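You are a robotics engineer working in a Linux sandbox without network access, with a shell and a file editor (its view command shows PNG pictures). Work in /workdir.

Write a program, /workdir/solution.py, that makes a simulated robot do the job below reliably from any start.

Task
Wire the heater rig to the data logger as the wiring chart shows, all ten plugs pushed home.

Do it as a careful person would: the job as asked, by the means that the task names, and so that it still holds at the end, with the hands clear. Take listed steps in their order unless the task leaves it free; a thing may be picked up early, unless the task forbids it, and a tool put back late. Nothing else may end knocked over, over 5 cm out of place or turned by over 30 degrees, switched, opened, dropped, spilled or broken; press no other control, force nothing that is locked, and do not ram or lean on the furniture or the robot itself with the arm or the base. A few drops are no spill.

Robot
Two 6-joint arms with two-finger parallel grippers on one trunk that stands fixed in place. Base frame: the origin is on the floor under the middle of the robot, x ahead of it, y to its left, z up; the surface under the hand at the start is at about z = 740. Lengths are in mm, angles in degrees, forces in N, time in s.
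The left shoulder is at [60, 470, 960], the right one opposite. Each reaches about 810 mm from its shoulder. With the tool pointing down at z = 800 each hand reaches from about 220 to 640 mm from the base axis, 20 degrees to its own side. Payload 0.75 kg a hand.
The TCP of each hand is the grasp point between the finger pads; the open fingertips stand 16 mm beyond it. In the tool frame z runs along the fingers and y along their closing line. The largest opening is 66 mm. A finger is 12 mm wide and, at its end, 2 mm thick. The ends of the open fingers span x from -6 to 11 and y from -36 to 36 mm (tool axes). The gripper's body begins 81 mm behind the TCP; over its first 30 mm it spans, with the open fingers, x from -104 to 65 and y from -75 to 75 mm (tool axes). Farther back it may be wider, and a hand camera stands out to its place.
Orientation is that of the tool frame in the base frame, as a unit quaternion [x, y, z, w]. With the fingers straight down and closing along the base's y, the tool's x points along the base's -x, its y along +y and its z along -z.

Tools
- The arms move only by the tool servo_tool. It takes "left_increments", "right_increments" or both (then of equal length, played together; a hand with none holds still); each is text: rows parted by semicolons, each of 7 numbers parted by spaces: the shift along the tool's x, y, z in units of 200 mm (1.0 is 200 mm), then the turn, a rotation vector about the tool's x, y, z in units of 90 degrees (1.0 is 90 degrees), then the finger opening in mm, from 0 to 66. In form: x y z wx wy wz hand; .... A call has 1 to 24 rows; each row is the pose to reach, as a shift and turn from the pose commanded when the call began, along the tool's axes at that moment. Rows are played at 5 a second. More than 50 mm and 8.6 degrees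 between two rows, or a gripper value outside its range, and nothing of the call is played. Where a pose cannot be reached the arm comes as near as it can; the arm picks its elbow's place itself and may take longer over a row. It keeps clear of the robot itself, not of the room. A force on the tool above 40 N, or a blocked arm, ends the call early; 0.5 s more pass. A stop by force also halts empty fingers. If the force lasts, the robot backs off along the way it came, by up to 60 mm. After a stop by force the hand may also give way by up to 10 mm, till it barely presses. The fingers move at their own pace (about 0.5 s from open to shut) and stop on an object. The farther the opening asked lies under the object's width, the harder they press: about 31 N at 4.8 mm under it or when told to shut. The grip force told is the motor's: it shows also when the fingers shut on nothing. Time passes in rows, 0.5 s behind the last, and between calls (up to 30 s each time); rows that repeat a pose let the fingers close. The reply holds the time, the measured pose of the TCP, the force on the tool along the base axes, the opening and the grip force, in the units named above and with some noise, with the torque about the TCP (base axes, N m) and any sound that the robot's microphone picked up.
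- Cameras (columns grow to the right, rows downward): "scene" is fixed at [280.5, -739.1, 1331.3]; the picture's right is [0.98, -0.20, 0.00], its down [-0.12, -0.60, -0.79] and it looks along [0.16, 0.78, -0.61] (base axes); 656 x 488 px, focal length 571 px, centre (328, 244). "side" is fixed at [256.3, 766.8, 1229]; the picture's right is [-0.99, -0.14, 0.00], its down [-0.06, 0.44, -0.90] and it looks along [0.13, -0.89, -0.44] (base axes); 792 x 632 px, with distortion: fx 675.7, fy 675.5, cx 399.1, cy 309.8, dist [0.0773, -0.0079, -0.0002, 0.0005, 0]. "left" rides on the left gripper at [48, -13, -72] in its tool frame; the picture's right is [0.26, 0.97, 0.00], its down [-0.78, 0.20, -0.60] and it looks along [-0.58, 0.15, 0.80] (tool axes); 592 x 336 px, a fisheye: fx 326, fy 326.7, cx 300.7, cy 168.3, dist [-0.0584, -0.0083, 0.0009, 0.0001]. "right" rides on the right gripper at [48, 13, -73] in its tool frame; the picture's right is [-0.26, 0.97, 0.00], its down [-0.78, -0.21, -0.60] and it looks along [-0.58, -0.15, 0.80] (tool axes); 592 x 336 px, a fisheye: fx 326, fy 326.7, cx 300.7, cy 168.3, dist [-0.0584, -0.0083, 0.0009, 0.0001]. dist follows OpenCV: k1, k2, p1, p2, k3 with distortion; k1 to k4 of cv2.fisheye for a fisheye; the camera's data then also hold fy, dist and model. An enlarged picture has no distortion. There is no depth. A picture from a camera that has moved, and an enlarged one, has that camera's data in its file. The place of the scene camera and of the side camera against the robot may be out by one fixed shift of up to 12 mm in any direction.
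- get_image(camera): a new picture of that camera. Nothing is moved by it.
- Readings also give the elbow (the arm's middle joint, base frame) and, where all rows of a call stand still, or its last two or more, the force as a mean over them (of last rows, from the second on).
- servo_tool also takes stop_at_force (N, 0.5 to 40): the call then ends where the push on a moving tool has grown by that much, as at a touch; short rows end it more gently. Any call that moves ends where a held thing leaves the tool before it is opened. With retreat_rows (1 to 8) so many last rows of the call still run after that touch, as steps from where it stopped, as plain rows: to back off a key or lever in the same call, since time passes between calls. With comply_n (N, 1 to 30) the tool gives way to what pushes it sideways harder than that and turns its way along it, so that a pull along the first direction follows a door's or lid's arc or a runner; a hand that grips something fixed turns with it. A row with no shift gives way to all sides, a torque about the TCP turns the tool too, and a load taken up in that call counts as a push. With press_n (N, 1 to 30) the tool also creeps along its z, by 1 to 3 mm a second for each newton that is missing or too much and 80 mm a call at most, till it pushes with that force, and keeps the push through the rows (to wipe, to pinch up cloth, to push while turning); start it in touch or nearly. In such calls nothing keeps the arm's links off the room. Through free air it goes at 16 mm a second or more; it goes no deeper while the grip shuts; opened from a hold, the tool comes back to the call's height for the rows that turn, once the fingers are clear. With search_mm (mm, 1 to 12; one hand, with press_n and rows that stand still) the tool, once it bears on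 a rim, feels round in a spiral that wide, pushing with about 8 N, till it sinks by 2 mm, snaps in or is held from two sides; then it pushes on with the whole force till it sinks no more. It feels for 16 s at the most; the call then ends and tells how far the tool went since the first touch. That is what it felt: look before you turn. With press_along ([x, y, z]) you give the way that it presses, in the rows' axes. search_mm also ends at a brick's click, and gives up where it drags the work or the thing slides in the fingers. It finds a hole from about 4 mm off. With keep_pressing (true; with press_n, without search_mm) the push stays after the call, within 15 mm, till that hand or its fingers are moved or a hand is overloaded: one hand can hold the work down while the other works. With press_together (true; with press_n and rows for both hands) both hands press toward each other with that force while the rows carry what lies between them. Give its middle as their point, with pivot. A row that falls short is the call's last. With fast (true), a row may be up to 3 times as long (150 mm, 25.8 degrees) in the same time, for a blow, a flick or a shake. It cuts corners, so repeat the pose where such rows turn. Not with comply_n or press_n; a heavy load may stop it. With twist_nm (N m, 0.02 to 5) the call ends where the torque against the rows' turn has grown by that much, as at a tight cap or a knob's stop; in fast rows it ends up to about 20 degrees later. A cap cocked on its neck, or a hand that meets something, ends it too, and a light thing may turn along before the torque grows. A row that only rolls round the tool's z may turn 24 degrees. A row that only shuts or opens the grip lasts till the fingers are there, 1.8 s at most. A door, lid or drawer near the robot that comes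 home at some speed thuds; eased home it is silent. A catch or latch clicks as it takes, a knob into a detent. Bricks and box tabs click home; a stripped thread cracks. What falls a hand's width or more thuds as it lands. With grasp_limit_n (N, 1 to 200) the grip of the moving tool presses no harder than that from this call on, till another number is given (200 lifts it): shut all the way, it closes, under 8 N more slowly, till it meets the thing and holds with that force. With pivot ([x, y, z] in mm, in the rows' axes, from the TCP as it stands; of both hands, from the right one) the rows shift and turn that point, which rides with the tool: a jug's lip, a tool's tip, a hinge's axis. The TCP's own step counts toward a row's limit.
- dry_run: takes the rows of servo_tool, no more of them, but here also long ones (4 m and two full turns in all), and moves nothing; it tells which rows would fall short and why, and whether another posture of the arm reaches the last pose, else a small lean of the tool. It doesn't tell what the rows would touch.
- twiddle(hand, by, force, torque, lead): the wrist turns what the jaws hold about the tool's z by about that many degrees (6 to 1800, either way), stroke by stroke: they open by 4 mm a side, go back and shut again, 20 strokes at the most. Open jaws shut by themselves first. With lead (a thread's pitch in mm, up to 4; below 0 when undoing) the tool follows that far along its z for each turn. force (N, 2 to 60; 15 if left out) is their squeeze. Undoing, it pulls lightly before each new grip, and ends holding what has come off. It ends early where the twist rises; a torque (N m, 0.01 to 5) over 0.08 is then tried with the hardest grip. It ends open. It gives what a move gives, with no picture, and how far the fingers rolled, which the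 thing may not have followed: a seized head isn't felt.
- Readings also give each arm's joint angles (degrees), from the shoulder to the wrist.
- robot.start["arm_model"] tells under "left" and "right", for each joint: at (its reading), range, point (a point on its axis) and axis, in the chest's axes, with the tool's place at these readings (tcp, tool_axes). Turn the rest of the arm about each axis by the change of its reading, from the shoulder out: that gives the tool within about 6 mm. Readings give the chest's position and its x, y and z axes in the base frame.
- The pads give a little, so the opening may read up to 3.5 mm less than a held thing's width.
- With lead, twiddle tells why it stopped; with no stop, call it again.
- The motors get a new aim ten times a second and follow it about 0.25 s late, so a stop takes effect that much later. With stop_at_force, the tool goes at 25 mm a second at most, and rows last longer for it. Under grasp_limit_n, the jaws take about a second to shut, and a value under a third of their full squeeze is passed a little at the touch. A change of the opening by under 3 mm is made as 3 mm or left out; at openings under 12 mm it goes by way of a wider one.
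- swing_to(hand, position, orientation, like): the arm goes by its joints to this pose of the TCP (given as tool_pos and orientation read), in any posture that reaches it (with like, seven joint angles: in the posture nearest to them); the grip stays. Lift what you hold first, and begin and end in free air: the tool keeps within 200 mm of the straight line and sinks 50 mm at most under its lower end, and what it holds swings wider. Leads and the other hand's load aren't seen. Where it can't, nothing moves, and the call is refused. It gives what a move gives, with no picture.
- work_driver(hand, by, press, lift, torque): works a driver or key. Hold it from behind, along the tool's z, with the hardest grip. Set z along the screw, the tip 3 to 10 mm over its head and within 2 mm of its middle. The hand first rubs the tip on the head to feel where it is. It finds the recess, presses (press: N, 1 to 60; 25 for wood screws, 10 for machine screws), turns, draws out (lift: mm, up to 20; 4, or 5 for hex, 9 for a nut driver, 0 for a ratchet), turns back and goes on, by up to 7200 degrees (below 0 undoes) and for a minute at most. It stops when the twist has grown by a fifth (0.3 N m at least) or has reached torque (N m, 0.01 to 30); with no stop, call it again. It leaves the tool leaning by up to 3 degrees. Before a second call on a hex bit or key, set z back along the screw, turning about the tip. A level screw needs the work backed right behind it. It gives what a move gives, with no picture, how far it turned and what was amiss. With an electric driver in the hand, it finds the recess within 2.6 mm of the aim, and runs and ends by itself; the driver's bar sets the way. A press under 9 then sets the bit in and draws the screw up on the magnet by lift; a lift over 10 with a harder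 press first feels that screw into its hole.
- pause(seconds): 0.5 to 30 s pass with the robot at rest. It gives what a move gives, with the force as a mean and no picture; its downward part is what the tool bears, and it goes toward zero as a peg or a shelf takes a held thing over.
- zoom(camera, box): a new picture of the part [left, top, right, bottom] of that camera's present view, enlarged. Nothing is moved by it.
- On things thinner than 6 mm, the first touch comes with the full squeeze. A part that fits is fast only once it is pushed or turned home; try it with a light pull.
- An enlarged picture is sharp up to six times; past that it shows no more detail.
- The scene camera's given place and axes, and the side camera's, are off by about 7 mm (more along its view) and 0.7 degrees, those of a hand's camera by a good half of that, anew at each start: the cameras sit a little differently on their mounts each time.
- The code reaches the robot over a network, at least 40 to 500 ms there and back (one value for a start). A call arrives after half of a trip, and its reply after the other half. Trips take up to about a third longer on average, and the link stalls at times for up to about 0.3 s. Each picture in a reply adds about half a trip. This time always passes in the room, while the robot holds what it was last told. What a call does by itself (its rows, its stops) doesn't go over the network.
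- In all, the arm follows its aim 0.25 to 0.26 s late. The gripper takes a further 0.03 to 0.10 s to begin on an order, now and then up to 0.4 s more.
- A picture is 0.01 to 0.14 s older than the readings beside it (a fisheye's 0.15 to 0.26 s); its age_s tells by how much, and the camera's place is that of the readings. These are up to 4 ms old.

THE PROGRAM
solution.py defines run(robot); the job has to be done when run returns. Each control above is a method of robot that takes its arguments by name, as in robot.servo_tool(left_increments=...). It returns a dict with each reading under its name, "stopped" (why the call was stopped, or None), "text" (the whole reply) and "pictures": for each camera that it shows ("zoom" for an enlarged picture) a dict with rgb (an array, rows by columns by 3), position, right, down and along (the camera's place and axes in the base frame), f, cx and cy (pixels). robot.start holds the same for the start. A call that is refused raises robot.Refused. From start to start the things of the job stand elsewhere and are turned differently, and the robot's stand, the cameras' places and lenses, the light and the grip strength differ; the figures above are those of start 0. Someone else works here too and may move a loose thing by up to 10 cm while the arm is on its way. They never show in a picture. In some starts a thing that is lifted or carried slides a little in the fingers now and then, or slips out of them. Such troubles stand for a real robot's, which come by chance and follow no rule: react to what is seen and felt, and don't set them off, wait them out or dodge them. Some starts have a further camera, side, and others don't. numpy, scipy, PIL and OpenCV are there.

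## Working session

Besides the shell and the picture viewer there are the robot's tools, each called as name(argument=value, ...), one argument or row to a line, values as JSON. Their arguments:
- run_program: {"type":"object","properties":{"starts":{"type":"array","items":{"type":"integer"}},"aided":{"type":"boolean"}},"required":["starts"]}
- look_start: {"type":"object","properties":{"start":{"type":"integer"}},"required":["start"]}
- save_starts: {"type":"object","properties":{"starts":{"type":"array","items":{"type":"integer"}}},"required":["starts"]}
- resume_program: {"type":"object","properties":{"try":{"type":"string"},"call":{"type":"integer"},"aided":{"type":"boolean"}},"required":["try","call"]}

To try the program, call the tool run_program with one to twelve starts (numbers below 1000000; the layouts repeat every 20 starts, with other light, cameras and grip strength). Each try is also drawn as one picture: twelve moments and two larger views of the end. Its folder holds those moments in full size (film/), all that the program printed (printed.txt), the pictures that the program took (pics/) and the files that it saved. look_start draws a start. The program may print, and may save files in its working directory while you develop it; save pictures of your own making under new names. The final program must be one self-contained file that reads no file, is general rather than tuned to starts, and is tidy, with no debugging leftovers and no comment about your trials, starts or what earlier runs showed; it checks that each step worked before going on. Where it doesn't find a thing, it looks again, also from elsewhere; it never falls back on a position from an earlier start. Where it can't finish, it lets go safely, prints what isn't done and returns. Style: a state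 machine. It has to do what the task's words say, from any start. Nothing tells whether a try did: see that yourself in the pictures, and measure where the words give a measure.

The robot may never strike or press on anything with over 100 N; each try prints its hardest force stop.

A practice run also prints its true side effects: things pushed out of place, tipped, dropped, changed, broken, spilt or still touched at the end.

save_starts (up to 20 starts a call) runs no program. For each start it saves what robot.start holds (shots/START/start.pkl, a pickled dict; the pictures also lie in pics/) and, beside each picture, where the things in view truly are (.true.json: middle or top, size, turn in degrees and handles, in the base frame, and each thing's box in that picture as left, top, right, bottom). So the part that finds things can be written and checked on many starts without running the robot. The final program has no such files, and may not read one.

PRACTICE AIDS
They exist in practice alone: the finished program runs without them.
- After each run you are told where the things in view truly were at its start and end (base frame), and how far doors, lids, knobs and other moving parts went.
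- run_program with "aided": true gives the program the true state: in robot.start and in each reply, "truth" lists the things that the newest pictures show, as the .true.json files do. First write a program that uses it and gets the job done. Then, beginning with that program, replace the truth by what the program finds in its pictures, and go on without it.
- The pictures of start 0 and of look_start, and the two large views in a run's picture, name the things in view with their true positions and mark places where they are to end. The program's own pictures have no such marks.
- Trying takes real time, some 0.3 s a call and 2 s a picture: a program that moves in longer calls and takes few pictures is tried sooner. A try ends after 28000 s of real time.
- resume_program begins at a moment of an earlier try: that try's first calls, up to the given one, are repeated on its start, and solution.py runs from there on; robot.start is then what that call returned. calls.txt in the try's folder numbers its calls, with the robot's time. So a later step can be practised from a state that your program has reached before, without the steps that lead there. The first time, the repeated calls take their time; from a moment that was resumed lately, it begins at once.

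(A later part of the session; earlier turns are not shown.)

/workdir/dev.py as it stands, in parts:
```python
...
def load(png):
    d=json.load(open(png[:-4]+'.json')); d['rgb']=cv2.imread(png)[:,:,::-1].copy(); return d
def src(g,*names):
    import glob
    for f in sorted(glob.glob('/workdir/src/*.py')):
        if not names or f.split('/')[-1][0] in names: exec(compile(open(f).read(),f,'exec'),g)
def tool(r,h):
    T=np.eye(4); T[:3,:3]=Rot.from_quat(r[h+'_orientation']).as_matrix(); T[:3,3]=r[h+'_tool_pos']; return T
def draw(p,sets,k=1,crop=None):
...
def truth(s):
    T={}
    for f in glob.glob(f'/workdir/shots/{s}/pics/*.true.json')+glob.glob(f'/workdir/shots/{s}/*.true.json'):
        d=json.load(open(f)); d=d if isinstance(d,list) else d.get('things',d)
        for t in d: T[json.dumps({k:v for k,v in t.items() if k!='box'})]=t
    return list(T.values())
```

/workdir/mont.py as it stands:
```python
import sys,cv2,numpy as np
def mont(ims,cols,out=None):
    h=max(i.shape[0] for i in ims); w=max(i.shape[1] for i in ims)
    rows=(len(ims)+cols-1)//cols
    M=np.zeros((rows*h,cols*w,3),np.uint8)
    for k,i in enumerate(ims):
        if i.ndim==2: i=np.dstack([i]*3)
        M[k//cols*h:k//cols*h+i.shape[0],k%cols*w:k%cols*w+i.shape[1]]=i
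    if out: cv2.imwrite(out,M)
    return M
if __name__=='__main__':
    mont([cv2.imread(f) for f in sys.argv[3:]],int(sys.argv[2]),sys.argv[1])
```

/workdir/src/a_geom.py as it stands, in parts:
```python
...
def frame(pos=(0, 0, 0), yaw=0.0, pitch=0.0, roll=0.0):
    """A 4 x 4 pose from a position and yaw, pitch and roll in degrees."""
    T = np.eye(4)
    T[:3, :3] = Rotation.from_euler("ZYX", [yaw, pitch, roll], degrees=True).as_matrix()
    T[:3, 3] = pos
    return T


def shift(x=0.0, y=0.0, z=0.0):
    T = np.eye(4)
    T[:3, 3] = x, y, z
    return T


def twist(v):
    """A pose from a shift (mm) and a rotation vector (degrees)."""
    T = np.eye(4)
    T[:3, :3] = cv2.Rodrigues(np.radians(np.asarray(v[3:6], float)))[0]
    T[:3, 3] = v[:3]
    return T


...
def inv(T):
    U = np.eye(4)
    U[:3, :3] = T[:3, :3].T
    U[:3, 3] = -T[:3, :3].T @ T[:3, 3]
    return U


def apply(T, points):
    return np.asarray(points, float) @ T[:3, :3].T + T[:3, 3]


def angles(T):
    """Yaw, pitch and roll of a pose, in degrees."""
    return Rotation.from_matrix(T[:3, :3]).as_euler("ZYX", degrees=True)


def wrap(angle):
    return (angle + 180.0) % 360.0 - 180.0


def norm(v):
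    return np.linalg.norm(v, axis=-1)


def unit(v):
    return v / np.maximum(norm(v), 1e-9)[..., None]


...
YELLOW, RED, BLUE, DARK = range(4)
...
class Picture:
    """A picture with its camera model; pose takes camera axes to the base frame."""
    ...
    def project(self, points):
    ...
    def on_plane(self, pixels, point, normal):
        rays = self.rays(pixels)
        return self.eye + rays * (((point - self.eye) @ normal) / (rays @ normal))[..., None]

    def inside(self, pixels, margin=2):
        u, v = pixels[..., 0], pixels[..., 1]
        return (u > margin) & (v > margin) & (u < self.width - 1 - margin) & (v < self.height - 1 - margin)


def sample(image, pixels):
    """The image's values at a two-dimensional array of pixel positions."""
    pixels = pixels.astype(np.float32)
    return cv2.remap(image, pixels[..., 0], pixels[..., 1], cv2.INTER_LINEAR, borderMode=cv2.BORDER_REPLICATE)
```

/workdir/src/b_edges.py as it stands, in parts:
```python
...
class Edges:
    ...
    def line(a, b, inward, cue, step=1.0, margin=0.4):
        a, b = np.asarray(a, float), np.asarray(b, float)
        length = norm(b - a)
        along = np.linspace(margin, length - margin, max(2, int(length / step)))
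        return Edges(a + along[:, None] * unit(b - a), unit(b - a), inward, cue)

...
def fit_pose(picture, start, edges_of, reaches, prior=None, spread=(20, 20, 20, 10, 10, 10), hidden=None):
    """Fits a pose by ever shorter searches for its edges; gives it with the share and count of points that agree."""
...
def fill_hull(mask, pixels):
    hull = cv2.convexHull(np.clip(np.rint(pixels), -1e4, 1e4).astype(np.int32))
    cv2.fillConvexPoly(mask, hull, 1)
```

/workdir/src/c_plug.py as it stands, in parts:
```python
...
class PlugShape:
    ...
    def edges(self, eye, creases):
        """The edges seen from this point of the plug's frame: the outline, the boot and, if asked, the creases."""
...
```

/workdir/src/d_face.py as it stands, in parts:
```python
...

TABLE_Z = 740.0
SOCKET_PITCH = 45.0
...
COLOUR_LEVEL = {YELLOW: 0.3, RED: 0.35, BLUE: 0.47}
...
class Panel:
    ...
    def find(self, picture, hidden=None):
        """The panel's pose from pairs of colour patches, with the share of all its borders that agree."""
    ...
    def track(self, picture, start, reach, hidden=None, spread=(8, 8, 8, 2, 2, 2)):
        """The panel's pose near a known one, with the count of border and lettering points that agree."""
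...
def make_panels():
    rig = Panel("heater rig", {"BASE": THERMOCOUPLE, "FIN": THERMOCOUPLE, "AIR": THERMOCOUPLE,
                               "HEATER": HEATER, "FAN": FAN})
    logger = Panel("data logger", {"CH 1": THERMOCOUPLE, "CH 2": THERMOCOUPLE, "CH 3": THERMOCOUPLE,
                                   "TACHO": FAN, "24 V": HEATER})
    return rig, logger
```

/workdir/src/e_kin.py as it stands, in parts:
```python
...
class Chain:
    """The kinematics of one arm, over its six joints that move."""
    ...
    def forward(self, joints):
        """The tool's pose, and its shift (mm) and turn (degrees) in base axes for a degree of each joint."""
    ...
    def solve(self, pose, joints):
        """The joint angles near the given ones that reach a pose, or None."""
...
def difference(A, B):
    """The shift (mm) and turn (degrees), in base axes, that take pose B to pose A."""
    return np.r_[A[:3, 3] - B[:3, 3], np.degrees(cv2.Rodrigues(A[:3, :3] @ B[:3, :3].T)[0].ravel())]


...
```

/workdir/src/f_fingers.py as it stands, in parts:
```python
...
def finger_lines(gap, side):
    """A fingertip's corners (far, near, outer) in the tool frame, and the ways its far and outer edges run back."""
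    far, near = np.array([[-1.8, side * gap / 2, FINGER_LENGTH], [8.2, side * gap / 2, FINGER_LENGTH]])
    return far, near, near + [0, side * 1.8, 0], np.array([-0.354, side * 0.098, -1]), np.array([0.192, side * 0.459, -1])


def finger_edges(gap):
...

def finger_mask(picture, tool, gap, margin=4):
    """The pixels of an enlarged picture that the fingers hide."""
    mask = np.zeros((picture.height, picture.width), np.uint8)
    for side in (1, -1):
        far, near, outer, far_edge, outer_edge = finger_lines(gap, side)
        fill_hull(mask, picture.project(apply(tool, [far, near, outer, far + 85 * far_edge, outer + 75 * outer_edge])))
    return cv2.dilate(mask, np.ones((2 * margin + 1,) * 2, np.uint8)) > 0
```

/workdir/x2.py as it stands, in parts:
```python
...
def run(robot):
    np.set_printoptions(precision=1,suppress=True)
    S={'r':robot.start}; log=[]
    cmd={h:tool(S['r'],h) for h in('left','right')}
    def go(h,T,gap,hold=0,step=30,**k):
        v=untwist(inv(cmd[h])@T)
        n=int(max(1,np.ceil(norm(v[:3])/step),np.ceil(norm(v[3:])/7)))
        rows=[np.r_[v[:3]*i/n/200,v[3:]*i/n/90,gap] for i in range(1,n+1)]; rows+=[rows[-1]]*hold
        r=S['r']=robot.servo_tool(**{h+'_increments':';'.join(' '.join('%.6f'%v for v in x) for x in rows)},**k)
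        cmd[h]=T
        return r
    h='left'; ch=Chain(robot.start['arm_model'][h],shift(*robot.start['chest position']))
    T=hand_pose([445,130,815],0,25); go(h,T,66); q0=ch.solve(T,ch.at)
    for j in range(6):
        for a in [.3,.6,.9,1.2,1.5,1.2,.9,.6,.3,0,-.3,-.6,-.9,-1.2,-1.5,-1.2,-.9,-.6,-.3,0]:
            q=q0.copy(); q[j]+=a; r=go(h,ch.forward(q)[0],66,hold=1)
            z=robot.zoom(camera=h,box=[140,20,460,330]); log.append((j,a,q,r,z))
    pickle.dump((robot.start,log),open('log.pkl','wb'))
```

View /workdir/v/a.png

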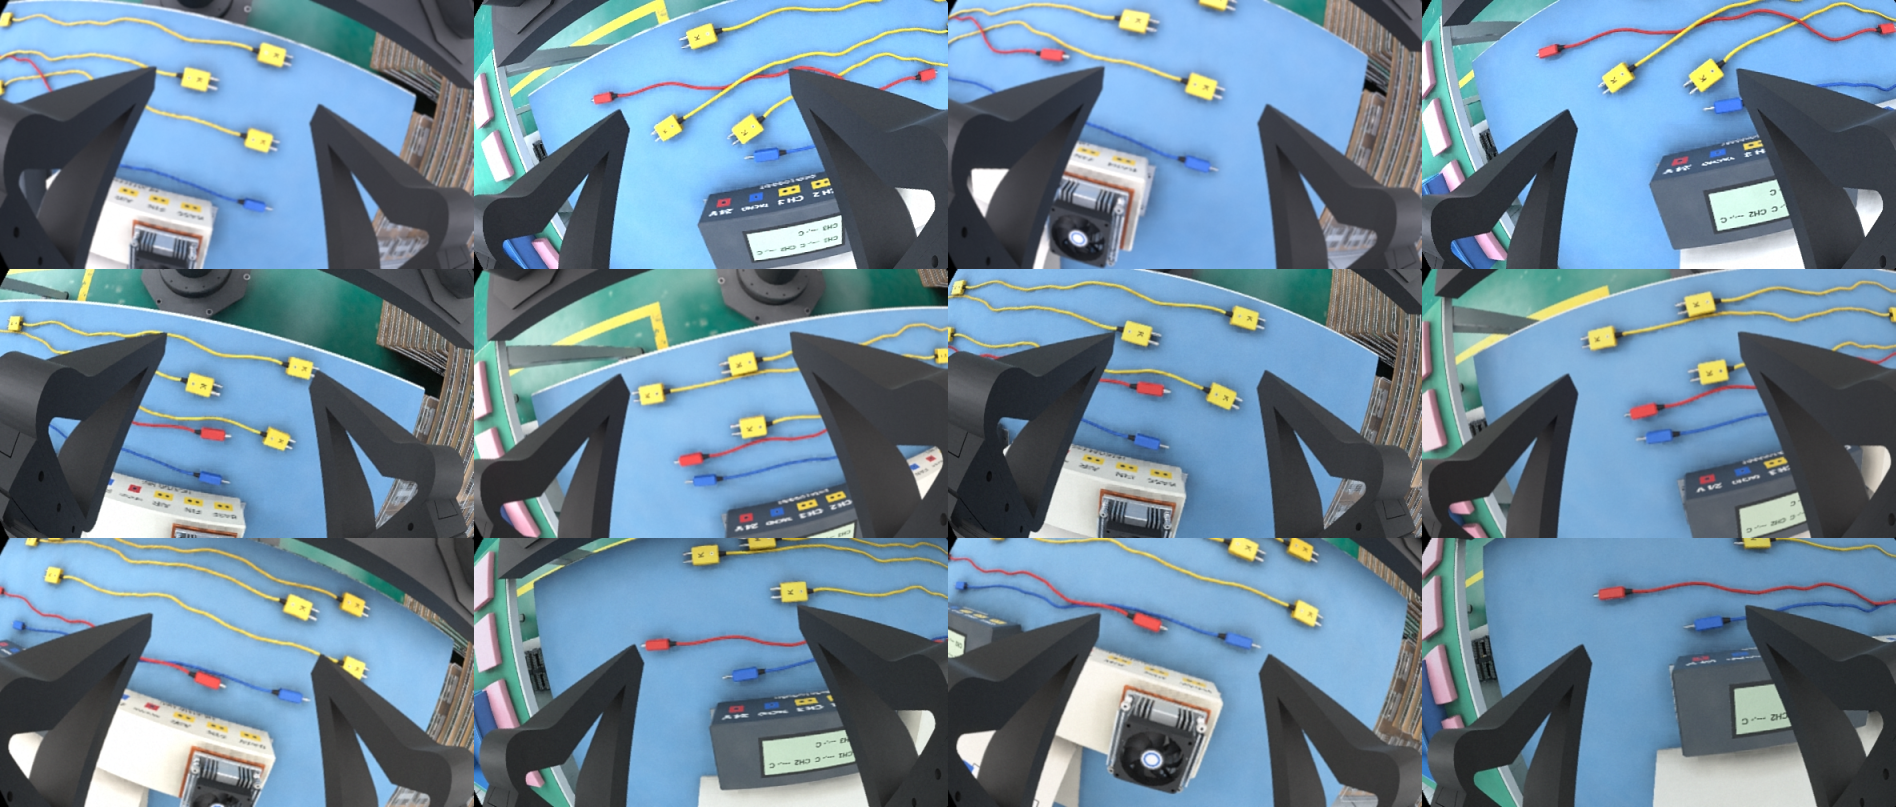

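```bash
cd /workdir && cat > src/g_find.py <<'E'


# ---------------------------------------------------------------- finding loose plugs

def thick_spots(picture, shape, hidden):
    """The pixels at the middles of the patches of a plug's colour that are too thick to be cable."""
    x, y = np.meshgrid(np.arange(-260.0, 260), np.arange(-330.0, 330))
    middle = picture.on_plane(picture.centre, np.array([0, 0, TABLE_Z]), UP)
    pixels = picture.project(np.stack([middle[0] + x, middle[1] + y, 0 * x + TABLE_Z + shape.height / 2], -1))
    mask = (sample(picture.cues, pixels)[..., shape.cue] > COLOUR_LEVEL[shape.cue]) & picture.inside(pixels)
    mask = (mask & (sample(hidden.astype(np.uint8), pixels) == 0)).astype(np.uint8)
    if shape is THERMOCOUPLE:
        mask = cv2.morphologyEx(mask, cv2.MORPH_CLOSE, disc(2))
    core = cv2.distanceTransform(mask, cv2.DIST_L2, 3)
    ridge = cv2.GaussianBlur(np.clip(core - 3, 0, 0.3 * shape.width), (0, 0), 6)
    peaks = (ridge == cv2.dilate(ridge, disc(9))) & (core > 0.3 * shape.width)
    return pixels[peaks][np.argsort(-ridge[peaks])][:12]


def disc(radius):
    return cv2.getStructuringElement(cv2.MORPH_ELLIPSE, (2 * radius + 1,) * 2)


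def cue_at(picture, pose, points, cue):
    return sample(picture.cues, picture.project(apply(pose, points))[None])[0, :, cue]


def boot_evidence(picture, shape, pose):
    """How much darker it is where the boot should be than at the other end."""
    boot = np.array([[-shape.length - x, 0, 1] for x in (3, 5, 7, 9)])
    other = boot * [-1, 1, 1] - [shape.length, 0, 0]
    return np.mean(cue_at(picture, pose, boot, DARK)) - np.median(cue_at(picture, pose, other, DARK))


def plug_at(picture, shape, pixel, hidden):
    """The pose of a plug that lies on the bench at this pixel, with the share of its outline that agrees."""
    middle = picture.on_plane(pixel, np.array([0, 0, TABLE_Z + shape.height / 2]), UP)
    inner = shape.middle + 0.8 * (shape.corners - shape.middle)
    guesses = [frame(middle, yaw) @ shift(*-shape.middle) for yaw in range(0, 360, 10)]
    scores = np.array([4 * np.mean(cue_at(picture, T, inner, shape.cue)) + 0.5 * boot_evidence(picture, shape, T)
                       for T in guesses])
    peaks = np.flatnonzero((scores >= np.roll(scores, 1)) & (scores >= np.roll(scores, -1)))
    best = None, 0.0
    for k in sorted(peaks, key=lambda k: -scores[k])[:3]:
        pose, share = shape.fit(picture, guesses[k], (5, 3, 2, 1), hidden=hidden, spread=(15, 15, 15, 5, 5, 15))
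        if boot_evidence(picture, shape, pose) < 0:
            pose = pose @ frame(2 * shape.middle, 180)
        if share > best[1] and boot_evidence(picture, shape, pose) > 0.25:
            best = pose, share
        if best[1] > 0.8:
            break
    return best


def find_plugs(picture, shape, hidden):
    """The poses of the plugs of one kind that a picture shows."""
    found = []
    for pixel in thick_spots(picture, shape, hidden):
        pose, share = plug_at(picture, shape, pixel, hidden)
        if share > 0.55:
            found.append((pose, share))
    kept = []
    for pose, share in sorted(found, key=lambda item: -item[1]):
        place = picture.project(apply(pose, shape.middle))
        scale = picture.focal[0] / norm(pose[:3, 3] - picture.eye)
        if all(norm(place - picture.project(apply(other, shape.middle))) > 9 * scale for other, _ in kept):
            kept.append((pose, share))
    return kept
E
sed -i 's/^TABLE_Z = 740.0/TABLE_Z = 740.0\nUP = np.array([0.0, 0.0, 1.0])/' src/d_face.py
python3 - <<'E'
import re
s=open('/workdir/src/f_fingers.py').read()
s=s[:s.index('def finger_mask')]+'''def finger_mask(picture, tool, gap, margin=4):
    """The pixels that the fingers hide."""
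    mask = np.zeros((picture.height, picture.width), np.uint8)
    for side in (1, -1):
        far, near, outer, far_edge, outer_edge = finger_lines(gap, side)
        for back in range(0, 80, 10):
            corners = [(far + k * far_edge, near + k * outer_edge * [1, 0, 1], outer + k * outer_edge)
                       for k in (back, back + 10)]
            fill_hull(mask, picture.project(apply(tool, np.concatenate(corners))))
    return cv2.dilate(mask, np.ones((2 * margin + 1,) * 2, np.uint8)) > 0
'''
open('/workdir/src/f_fingers.py','w').write(s)
E
cat > t.py <<'E'
from dev import *
import time
src(globals())
ims=[];OUT=[]
SH={'t':THERMOCOUPLE,'h':HEATER,'f':FAN}
for s in range(10):
    st,log=pickle.load(open(f'runs/006_start{s}/log.pkl','rb'))
    TR=[t for t in truth(s) if 'plug' in t['name']]
    for h in('left','right'):
        L=[(n,p,r) for n,hh,p,r in log if hh==h]
        n,d,r=[l for l in L if l[0]=='fingers'][0]; p=Picture(d); T=tool(r,h)
        F,share,c=fit_pose(p,T,lambda _:finger_edges(66),(9,6,4,3,2,1,.6),spread=(5,5,5,.4,.4,.4)); M=inv(T)@F
        for k in (1,2,3,4):
            n,d,r=L[k]; p=Picture(d); T=tool(r,h); p.pose=T@inv(M)@inv(T)@p.pose
            hid=finger_mask(p,T,66); t0=time.time(); E=[];sets=[];bad=0
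            for c,sh in SH.items():
                for pose,share in find_plugs(p,sh,hid):
                    ctr=apply(pose,[-{'t':15.5,'h':17,'f':15}[c],0,0])
                    t=min([t for t in TR if t['name'][0]==c],key=lambda t:norm(t['centre']-ctr))
                    e=np.r_[ctr-t['centre'],wrap(angles(pose)[0]-t['yaw']-90),Rotation.align_vectors([pose[:3,2]],[UP])[0].as_rotvec(degrees=True)[:2],share]
                    if norm(e[:2])>45 or abs(e[3])>15: bad+=1; print('bad',s,h,k,c,ctr,e)
                    else: E.append(e); OUT.append((s,h,k,c,pose,t,share,p.pose,T,r[h+'_joint angles']))
                    sets.append((apply(pose,sh.edges(apply(inv(pose),p.eye),False).points),(255,0,255)))
            if k in(1,3) and E: print(s,h,k,len(E),np.median(E,0),np.std(E,0)[[2,4,5]],round(time.time()-t0,1))
            if s in(2,6) and k in (2,3):
                p.rgb[hid]*=.5; p.rgb[hid,1]+=60; ims.append(draw(p,sets))
pickle.dump(OUT,open('v/plugs.pkl','wb'))
mont([cv2.resize(i,None,fx=.8,fy=.8,interpolation=cv2.INTER_AREA) for i in ims],4,'v/a.png')
E
python3 t.py
```

```text
bad 0 left 1 t [699.23 182.74 743.42] [ 324.23  -97.26   -2.58 -123.51    0.6    24.57    0.79]
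bad 0 left 1 h [702.67 183.13 741.56] [211.67  36.13  -4.44 173.81  -0.81  23.34   0.78]
0 left 1 2 [-5.71  5.95 -1.87 -0.37  0.13  2.53  0.95] [2.4  0.1  0.03] 0.8
0 left 3 3 [ -6.84 -14.77  -1.7   -1.3   -1.44   1.84   0.97] [3.46 0.53 0.53] 0.8
0 right 1 2 [-8.38  4.27 -1.4  -0.7   1.84  1.62  0.98] [0.25 0.03 0.03] 0.4
0 right 3 5 [-3.98 13.17  2.11 -0.66  1.34 -0.53  0.97] [6.66 1.64 1.53] 0.8
bad 1 left 1 t [641.87  95.36 744.31] [ 259.87 -136.64   -1.69  157.46    1.56   28.49    0.8 ]
bad 1 left 1 h [669.44  91.1  728.74] [284.44  61.1  -17.26 171.04   0.47  20.39   0.7 ]
1 left 1 2 [ 1.07  5.35 -0.22 -2.31  0.88  0.54  0.94] [3.34 0.89 0.25] 0.7
1 left 3 2 [ 2.28 -3.14  0.71 -1.96  0.56 -0.33  0.96] [0.89 0.18 0.  ] 0.4
1 right 1 2 [ -8.64 -17.53  -4.25  -0.24  -1.16   4.18   0.95] [1.64 0.22 0.02] 0.2
1 right 3 5 [-19.01  22.14  -0.76   2.91   3.55   4.09   0.96] [6.87 1.17 1.96] 0.4
bad 2 left 1 t [699.76 201.73 752.54] [295.76  44.73   5.54 171.73  -0.67  22.89   0.8 ]
bad 2 left 1 h [703.28 206.4  750.91] [ 175.28  138.4     4.91 -173.97   -0.55   21.19    0.77]
bad 2 left 1 h [715.54 187.44 745.76] [ 187.54  119.44   -0.24 -166.94   -1.07   17.45    0.76]
bad 2 left 1 f [563.85  25.46 755.68] [ 50.85 246.46   9.68 175.11  -2.51  -1.87   0.77]
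2 left 1 3 [-3.16  8.11 -1.41  1.62  0.16  0.67  0.99] [0.96 1.39 0.93] 1.1
2 left 3 2 [-5.31  3.32  1.2   0.73 -0.55  0.94  0.95] [0.62 0.09 0.24] 0.7
2 right 1 2 [-11.06   2.8   -3.84  -2.22   2.21   1.16   0.95] [0.98 0.11 0.44] 0.4
2 right 3 4 [-4.74 13.34 -0.16 -3.5  -1.23  0.47  0.96] [7.3  2.   1.37] 0.7
bad 3 left 1 t [709.57 160.22 755.54] [274.57 -59.78   9.54 157.23  -0.92  22.4    0.81]
bad 3 left 1 h [758.12 171.89 733.15] [352.12  64.89 -12.85 173.63   3.43   7.19   0.62]
3 left 1 1 [-0.83 -9.41  3.67 -0.65 -1.86 -0.46  0.93] [0. 0. 0.] 1.3
3 left 3 2 [ 4.22 -5.61 -0.1  -0.07 -2.22 -1.68  0.99] [0.41 2.21 0.85] 0.8
3 right 1 3 [ -3.19 -10.89   2.44  -2.41  -1.4    0.63   0.95] [2.32 0.24 0.12] 0.7
3 right 3 5 [ -7.03 -10.3    3.82  -1.17  -1.47   0.76   0.94] [3.61 0.86 1.1 ] 0.7
bad 3 right 4 t [ 439.55 -396.04  754.1 ] [-14.45  -2.04   8.1  -91.14  -5.55   7.48   0.59]
bad 4 left 1 t [701.43 182.68 749.6 ] [ 273.43  -86.32    3.6  -122.45   -1.14   24.78    0.78]
bad 4 left 1 h [714.11 182.93 743.46] [276.11   7.93  -2.54 166.15  -1.94  21.2    0.79]
4 left 1 3 [-3.74  1.32 -0.81  0.92 -0.64  0.39  1.  ] [0.37 0.29 0.21] 0.9
4 left 3 2 [-3.06  2.48 -0.01 -0.51 -2.16 -0.05  0.98] [0.14 0.24 1.8 ] 0.5
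4 right 1 2 [ 4.77  7.15  5.37  1.11  0.01 -1.5   0.95] [0.63 0.04 0.23] 0.7
4 right 3 4 [ 7.99 -8.73  4.26  0.35 -1.55 -1.79  0.93] [2.15 1.09 5.85] 0.9
bad 5 left 1 h [702.04 202.91 747.05] [218.04  65.91   1.05 167.8   -1.42  22.3    0.76]
5 left 1 3 [-4.72  6.01 -1.61  2.3  -0.43  0.93  0.99] [1.74 0.13 0.16] 1.0
5 left 3 3 [-4.74  1.86 -0.4   1.12 -0.88  0.04  1.  ] [1.16 0.79 0.89] 0.7
5 right 1 2 [ 1.72  8.34  4.59 -0.04  0.38 -1.52  0.96] [1.44 0.35 0.12] 0.7
5 right 3 4 [ 8.29 -7.42  3.19 -0.63 -0.67 -2.68  0.95] [1.89 2.32 1.48] 0.7
bad 6 left 1 h [716.91 116.42 747.28] [ 288.91  -15.58    1.28 -176.65   -1.96   20.64    0.79]
6 left 1 3 [-2.07  7.11 -0.02  2.33 -0.06  0.61  0.99] [1.   0.3  0.21] 0.9
6 left 3 4 [-4.14  9.28  2.61  1.47  0.89  0.01  0.98] [1.77 1.91 1.83] 0.5
bad 6 right 1 f [ 529.12 -288.05  745.  ] [ 35.12  69.95  -1.   172.61   0.49  -6.87   0.7 ]
6 right 1 1 [-19.77   5.21  -6.95  -5.23   4.13   3.08   0.83] [0. 0. 0.] 0.3
6 right 3 4 [-16.38  22.5   -4.4   -3.67   2.46   2.29   0.93] [8.71 1.29 1.4 ] 0.8
7 left 1 2 [18.21 17.94  7.99 -2.8   4.28 -0.63  1.  ] [4.9  1.62 0.12] 0.9
bad 7 left 2 t [332.   363.9  754.86] [20.   34.9   8.86 86.35  2.28 -0.18  0.78]
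7 left 3 4 [15.29 27.83  6.89 -3.65  4.17 -1.11  0.95] [6.13 3.2  1.02] 0.4
7 right 1 1 [-18.69  -1.67  -8.55  -7.88   2.05   2.86   0.97] [0. 0. 0.] 0.1
7 right 3 3 [-13.02   4.36  -1.31  -5.56  -0.12   0.61   0.93] [4.46 1.16 2.36] 0.4
8 left 1 1 [-11.31 -17.02   1.59   6.22  -5.65   1.5    0.99] [0. 0. 0.] 0.4
8 left 3 3 [-15.54 -17.27  -2.97   5.58  -1.31  -1.38   0.99] [6.12 2.33 1.34] 0.4
8 right 1 2 [ 3.16 14.2   3.35  2.5   1.17 -1.96  1.  ] [0.68 0.59 0.72] 0.3
8 right 3 5 [13.91  2.57 -3.14  0.69 -1.16 -2.68  0.97] [3.19 0.6  1.83] 0.5
9 left 1 1 [-3.18 13.59 -1.26  1.28 -0.02  2.05  0.99] [0. 0. 0.] 0.6
9 left 3 3 [-9.39  1.63  2.45  0.42  0.42  2.32  0.95] [5.05 0.25 0.9 ] 0.4
9 right 1 2 [-4.09  5.08  0.9   1.74  0.5   0.88  1.  ] [0.59 0.25 0.04] 0.2
9 right 3 5 [-1.56 13.34 -0.77  1.84  0.56  1.02  0.96] [4.08 2.35 1.55] 0.5
```

View /workdir/v/a.png

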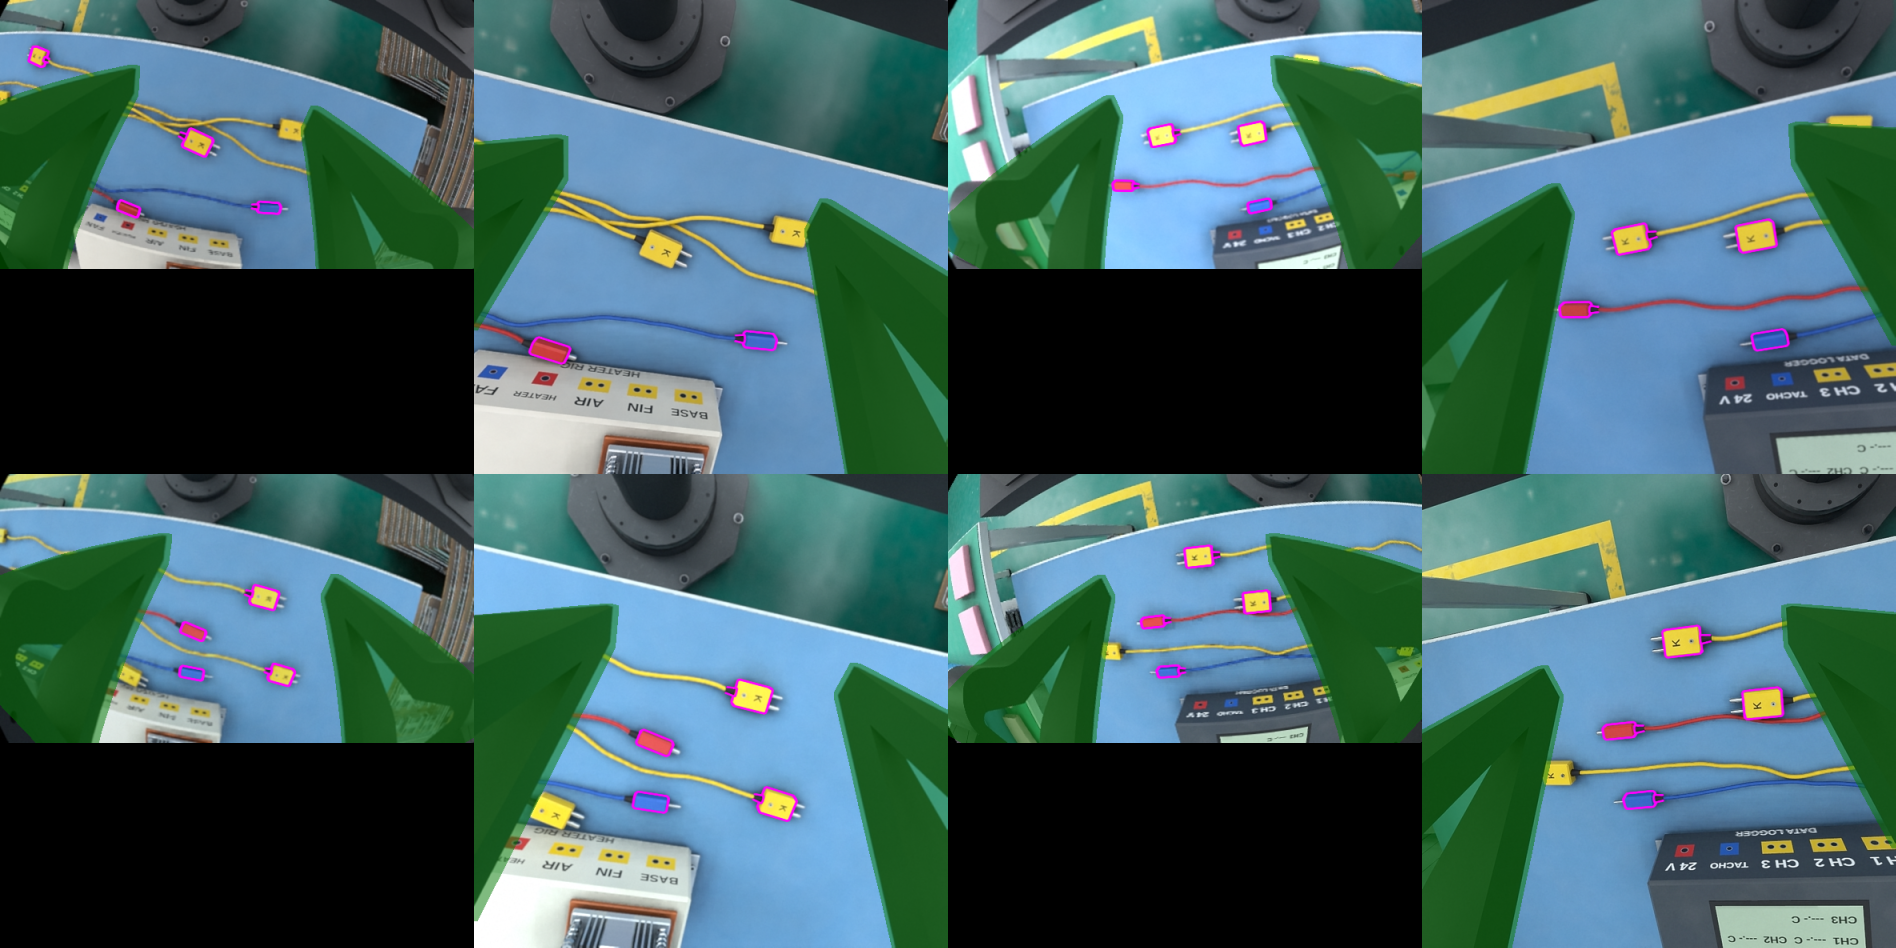

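```bash
cd /workdir && cat > t.py <<'E'
from dev import *
src(globals())
OUT=pickle.load(open('v/plugs.pkl','rb'))
CH={}
for s in range(10):
    st,log=pickle.load(open(f'runs/006_start{s}/log.pkl','rb'))
    for h in('left','right'): CH[s,h]=Chain(st['arm_model'][h],shift(*st['chest position']))
def gravity(ch,q):
    T,J=ch.forward(q); return -J[2]/8   # lever of the tool about each joint
views={}
for s,h,k,c,pose,t,share,cam,T,q in OUT:
    if share<.85: continue
    views.setdefault((s,h,k),dict(cam=cam,T=T,q=np.array(q)[CH[s,h].used],P=[]))['P'].append((c,pose,t))
for (s,h,k),v in views.items():
    v['F'],v['J']=CH[s,h].forward(v['q']); v['g']=gravity(CH[s,h],v['q'])
print('fk-read',np.array([difference(v['F'],v['T']) for v in views.values()]).std(0))
keys=sorted(CH)
def res(x,show=False,mode=0):
    out=[];R=[]
    for (s,h,k),v in views.items():
        o=x[12+12*keys.index((s,h)):][:12]
        d=v['J']@(o[:6]+x[:6]+x[6:12]*v['g'])
        C=shift(*(v['T'][:3,3]+d[:3]))@twist(np.r_[0,0,0,d[3:]])@shift(*-v['T'][:3,3])
        C=C@v['T']@twist(o[6:])@inv(v['T'])
        eye=apply(C,v['cam'][:3,3])
        for c,pose,t in v['P']:
            P=C@pose; ctr=apply(P,[-{'t':15.5,'h':17,'f':15}[c],0,0]); e=ctr-np.array(t['centre'])-[0,0,.5]
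            u=unit(ctr-eye); e2=e-u*(e@u)
            out+=list(e2/.7)+[e@u/(3 if k%2 else 8)]; R.append(np.r_[norm(e2),e@u,k,wrap(angles(P)[0]-t['yaw']-90),P[0,2]*57,P[1,2]*57])
            if k%2: out+=[R[-1][3]/1,R[-1][4]/1.5,R[-1][5]/1.5]
    O=x[12:].reshape(-1,12)
    if show: return np.array(R)
    return np.r_[out,(O[:,:6]/2).ravel(),(O[:,6:9]/SP[0]).ravel(),(O[:,9:]/SP[1]).ravel(),x[:12]/2]
for SP in((.5,.3),(3,3)):
    x=np.zeros(12+12*len(keys))
    for it in range(3):
        r=res(x);J=np.array([res(x+e*1e-3)-r for e in np.eye(len(x))]).T/1e-3
        w=1/(1+(r/3)**2) if it else np.ones(len(r)); x=x-np.linalg.solve(J.T@(J*w[:,None]),J.T@(r*w))
    R=res(x,True); print(SP,'cost',(res(x)**2).sum(),'lateral',np.percentile(R[:,0],[50,90]),'depth',[(k,np.median(R[R[:,2]==k,1]).round(1),R[R[:,2]==k,1].std().round(1)) for k in(1,2,3,4)])
    print(np.median(abs(R[R[:,2]%2==1,3:]),0),'common',x[:12]); O=x[12:].reshape(-1,12); print(O.std(0))
    if SP[0]<1: print(O[:,:6].round(1))
E
python3 t.py
```

```text
fk-read [0.24 0.24 0.31 0.07 0.05 0.06]
(0.5, 0.3) cost 852.6168687461991 lateral [0.54 1.08] depth [(1, np.float64(-0.7), np.float64(1.6)), (2, np.float64(1.1), np.float64(4.7)), (3, np.float64(0.4), np.float64(2.7)), (4, np.float64(2.0), np.float64(5.0))]
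[0.35 0.59 0.86] common [ 0.3  -0.12  0.46 -0.92 -0.05 -0.1   0.    0.23 -0.93  0.23  0.25  0.  ]
[0.9  0.5  0.7  2.27 1.56 2.19 0.3  0.1  0.1  0.12 0.22 0.04]
[[ 0.7 -0.2  0.4 -1.6 -0.9  3.1]
 [-0.1  0.4 -0.4 -0.9  0.9  0.6]
 [-0.1  0.3 -0.3  1.  -0.2  2.3]
 [ 1.9 -0.3  0.6 -3.4 -2.5  5.8]
 [ 0.3  0.1 -0.2 -0.1 -0.3 -0.1]
 [ 0.5  0.5 -0.8 -1.8  1.5  0.1]
 [-0.8 -0.1  0.4  1.2  0.9 -0.4]
 [ 0.1 -0.3  0.5  0.8 -1.5 -0.9]
 [-0.2  0.1 -0.1  0.5 -0.1 -0.7]
 [-1.5  0.3 -0.3  3.2  1.1 -1.3]
 [ 0.2  0.1 -0.1 -0.2 -0.2 -0.5]
 [-1.2  0.2 -0.3  2.6  1.3 -1.8]
 [-0.1 -0.2  0.4  0.6 -1.  -1.5]
 [ 1.7  0.1 -0.5 -4.4  0.8 -0. ]
 [-0.7 -1.9  2.4  4.8 -3.9  1.4]
 [ 0.9 -0.4  0.4 -2.5 -0.5 -3.9]
 [ 0.2  0.6 -1.  -2.8  2.8 -3.9]
 [-1.7  0.2 -0.2  2.7  2.1 -0.2]
 [ 0.8  0.2  0.1 -0.7 -1.7  1.3]
 [-0.4  0.1 -0.1  0.1  0.7  2.2]]
(3, 3) cost 717.2884755097534 lateral [0.45 0.8 ] depth [(1, np.float64(-0.9), np.float64(1.8)), (2, np.float64(1.1), np.float64(4.7)), (3, np.float64(0.3), np.float64(2.7)), (4, np.float64(2.6), np.float64(4.9))]
[0.35 0.65 0.86] common [ 0.35  0.09  0.2  -0.96  0.26  0.09  0.    0.21 -0.88 -0.04  0.81 -0.  ]
[0.72 0.45 0.54 2.14 1.71 0.63 2.34 1.29 1.08 0.41 0.76 1.54]
```

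```bash
cd /workdir
sed -i 's/^for SP in((.5,.3),(3,3)):/for SP in((.5,.3),):/' t.py; sed -i 's/^    if SP\[0\]<1.*//' t.py; cat >> t.py <<'E'
PICS={}
for s in range(10):
    st,log=pickle.load(open(f'runs/006_start{s}/log.pkl','rb'))
    rig,logger=make_panels()
    for h,pan in(('left',rig),('right',logger)):
        L=[(n,p,r) for n,hh,p,r in log if hh==h]
        n,d,r=[l for l in L if l[0]=='fingers'][0]; p=Picture(d); T=tool(r,h)
        F,share,c=fit_pose(p,T,lambda _:finger_edges(66),(9,6,4,3,2,1,.6),spread=(5,5,5,.4,.4,.4)); M=inv(T)@F
        for k in (0,1,3,4):
            n,d,r=L[k]; p=Picture(d); T=tool(r,h); p.pose=T@inv(M)@inv(T)@p.pose
            ch=CH[s,h]; q=np.array(r[h+'_joint angles'])[ch.used]; o=x[12+12*keys.index((s,h)):][:12]
            F,J=ch.forward(q); C=ch.forward(q+o[:6]+x[:6]+x[6:12]*gravity(ch,q))[0]@twist(o[6:])@inv(F); p.pose=C@p.pose
            PICS[s,h,k]=(d,p.pose)
            if k==1:
                pose,sh=pan.find(p); pose,n=pan.track(p,pose,1,spread=(20,20,20,10,10,10)); PICS[s,h]=pose
                print(s,h,pose[:3,3],angles(pose),n,'tcp err',difference(C@T,T))
pickle.dump(PICS,open('v/calpics.pkl','wb'))
E
python3 t.py | tail -20
```

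```text
0 left [537.93 119.95 776.07] [-0.1   1.14 -0.36] 433 tcp err [-0.31 -5.12  1.77 -0.67 -2.07  0.24]
0 right [ 538.25 -170.52  777.02] [-0.74  2.84  0.4 ] 413 tcp err [ 3.7  -1.1   0.92 -1.34 -1.29  0.51]
1 left [489.45  69.96 773.8 ] [0.09 0.5  0.31] 310 tcp err [ 0.2  -3.82 -0.45 -1.13  0.1   1.9 ]
1 right [ 488.11 -218.97  775.9 ] [-0.06  1.35  0.98] 421 tcp err [-1.25 13.58  4.28  2.03 -3.68 -0.06]
2 left [538.86 120.11 775.71] [0.17 0.75 0.09] 496 tcp err [-0.02 -4.89  1.76 -0.01 -0.71 -1.43]
2 right [ 538.1  -170.43  777.59] [-0.26  5.18  0.25] 373 tcp err [ 3.29  0.92  2.48 -2.18 -1.56  1.73]
3 left [537.25 120.25 777.27] [ 0.33  1.23 -0.07] 441 tcp err [ 0.95  6.08 -1.88  1.03  0.4   0.5 ]
3 right [ 538.67 -170.16  774.95] [-0.27  5.74 -0.27] 416 tcp err [-1.3   5.21  0.1   1.03 -0.5   2.04]
4 left [539.25 120.16 775.85] [0.49 1.09 0.24] 431 tcp err [ 1.08 -1.18  0.1   0.47 -0.41 -1.03]
4 right [ 537.64 -169.8   777.06] [0.35 4.73 0.46] 356 tcp err [ 0.97 -5.03 -2.57  0.01  1.6  -1.3 ]
5 left [538.64 120.18 775.24] [0.38 1.64 0.14] 509 tcp err [ 0.48 -3.57  1.04  0.49 -0.75 -1.67]
5 right [ 535.91 -169.01  777.2 ] [0.34 3.51 0.19] 357 tcp err [ 0.96 -4.79 -1.81 -0.86  1.46 -0.38]
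6 left [538.61  70.4  775.65] [-0.12  0.89 -0.31] 351 tcp err [-0.2  -3.08  0.27 -0.28 -0.32 -2.26]
6 right [ 535.37 -215.85  780.66] [-0.06  1.12  1.04] 433 tcp err [ 2.91  5.74  6.47 -3.07 -3.75  4.61]
7 left [439.62 120.65 774.98] [-0.15  0.94  0.21] 445 tcp err [-8.48 -4.89  0.73 -5.39  1.95  2.47]
7 right [ 436.57 -168.83  779.39] [0.27 1.25 0.81] 445 tcp err [ 1.23  4.09  3.97 -2.45 -2.52  7.03]
8 left [486.55 121.02 779.29] [ 0.7   0.15 -0.31] 404 tcp err [ 6.35  4.99  3.04  5.39 -2.23 -5.04]
8 right [ 487.2  -169.51  776.85] [ 0.03  1.41 -0.31] 343 tcp err [  1.7  -10.6   -2.49  -0.96   1.73  -2.61]
9 left [489.2  119.7  774.79] [ 0.23  1.31 -0.44] 396 tcp err [-1.05 -9.52 -0.29 -0.91 -1.56 -1.24]
9 right [ 487.48 -170.41  776.8 ] [-0.04  1.86  0.47] 372 tcp err [ 2.71 -2.84 -0.13 -0.28 -0.66 -1.96]
```

```bash
cd /workdir && cat > t.py <<'E'
from dev import *
src(globals())
PICS=pickle.load(open('v/calpics.pkl','rb'))
ims=[]
for s,h,k,X,Y in ((4,'left',1,540,120),(4,'left',3,540,120),(0,'right',1,540,-170),(5,'right',3,540,-170),(9,'right',1,490,-170)):
    d,pose=PICS[s,h,k]; p=Picture(d); p.pose=pose
    y,z=np.meshgrid(np.arange(135,-135,-1/6.),np.arange(85,-5,-1/6.))
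    im=sample(p.rgb,p.project(np.stack([0*y+X,Y+y,740+z],-1)))[:,:,::-1].astype(np.uint8).copy()
    for zz in range(0,81,10): cv2.line(im,(0,(85-zz)*6),(1620,(85-zz)*6),(0,255,0),1) if zz in(0,30,40,70,80) else None
    for yy in (-120,-90,-45,0,45,90,120): cv2.line(im,((135-yy)*6,0),((135-yy)*6,540),(0,255,0),1)
    ims.append(im); print(p.eye)
mont([cv2.resize(i,None,fx=.6,fy=.6,interpolation=cv2.INTER_AREA) for i in ims],2,'v/a.png')
E
python3 t.py
```

```text
[284.1  108.66 950.83]
[ 316.76  148.43 1095.57]
[ 292.58 -150.84  938.51]
[ 318.12 -225.26 1094.21]
[ 291.58 -149.39  938.62]
```

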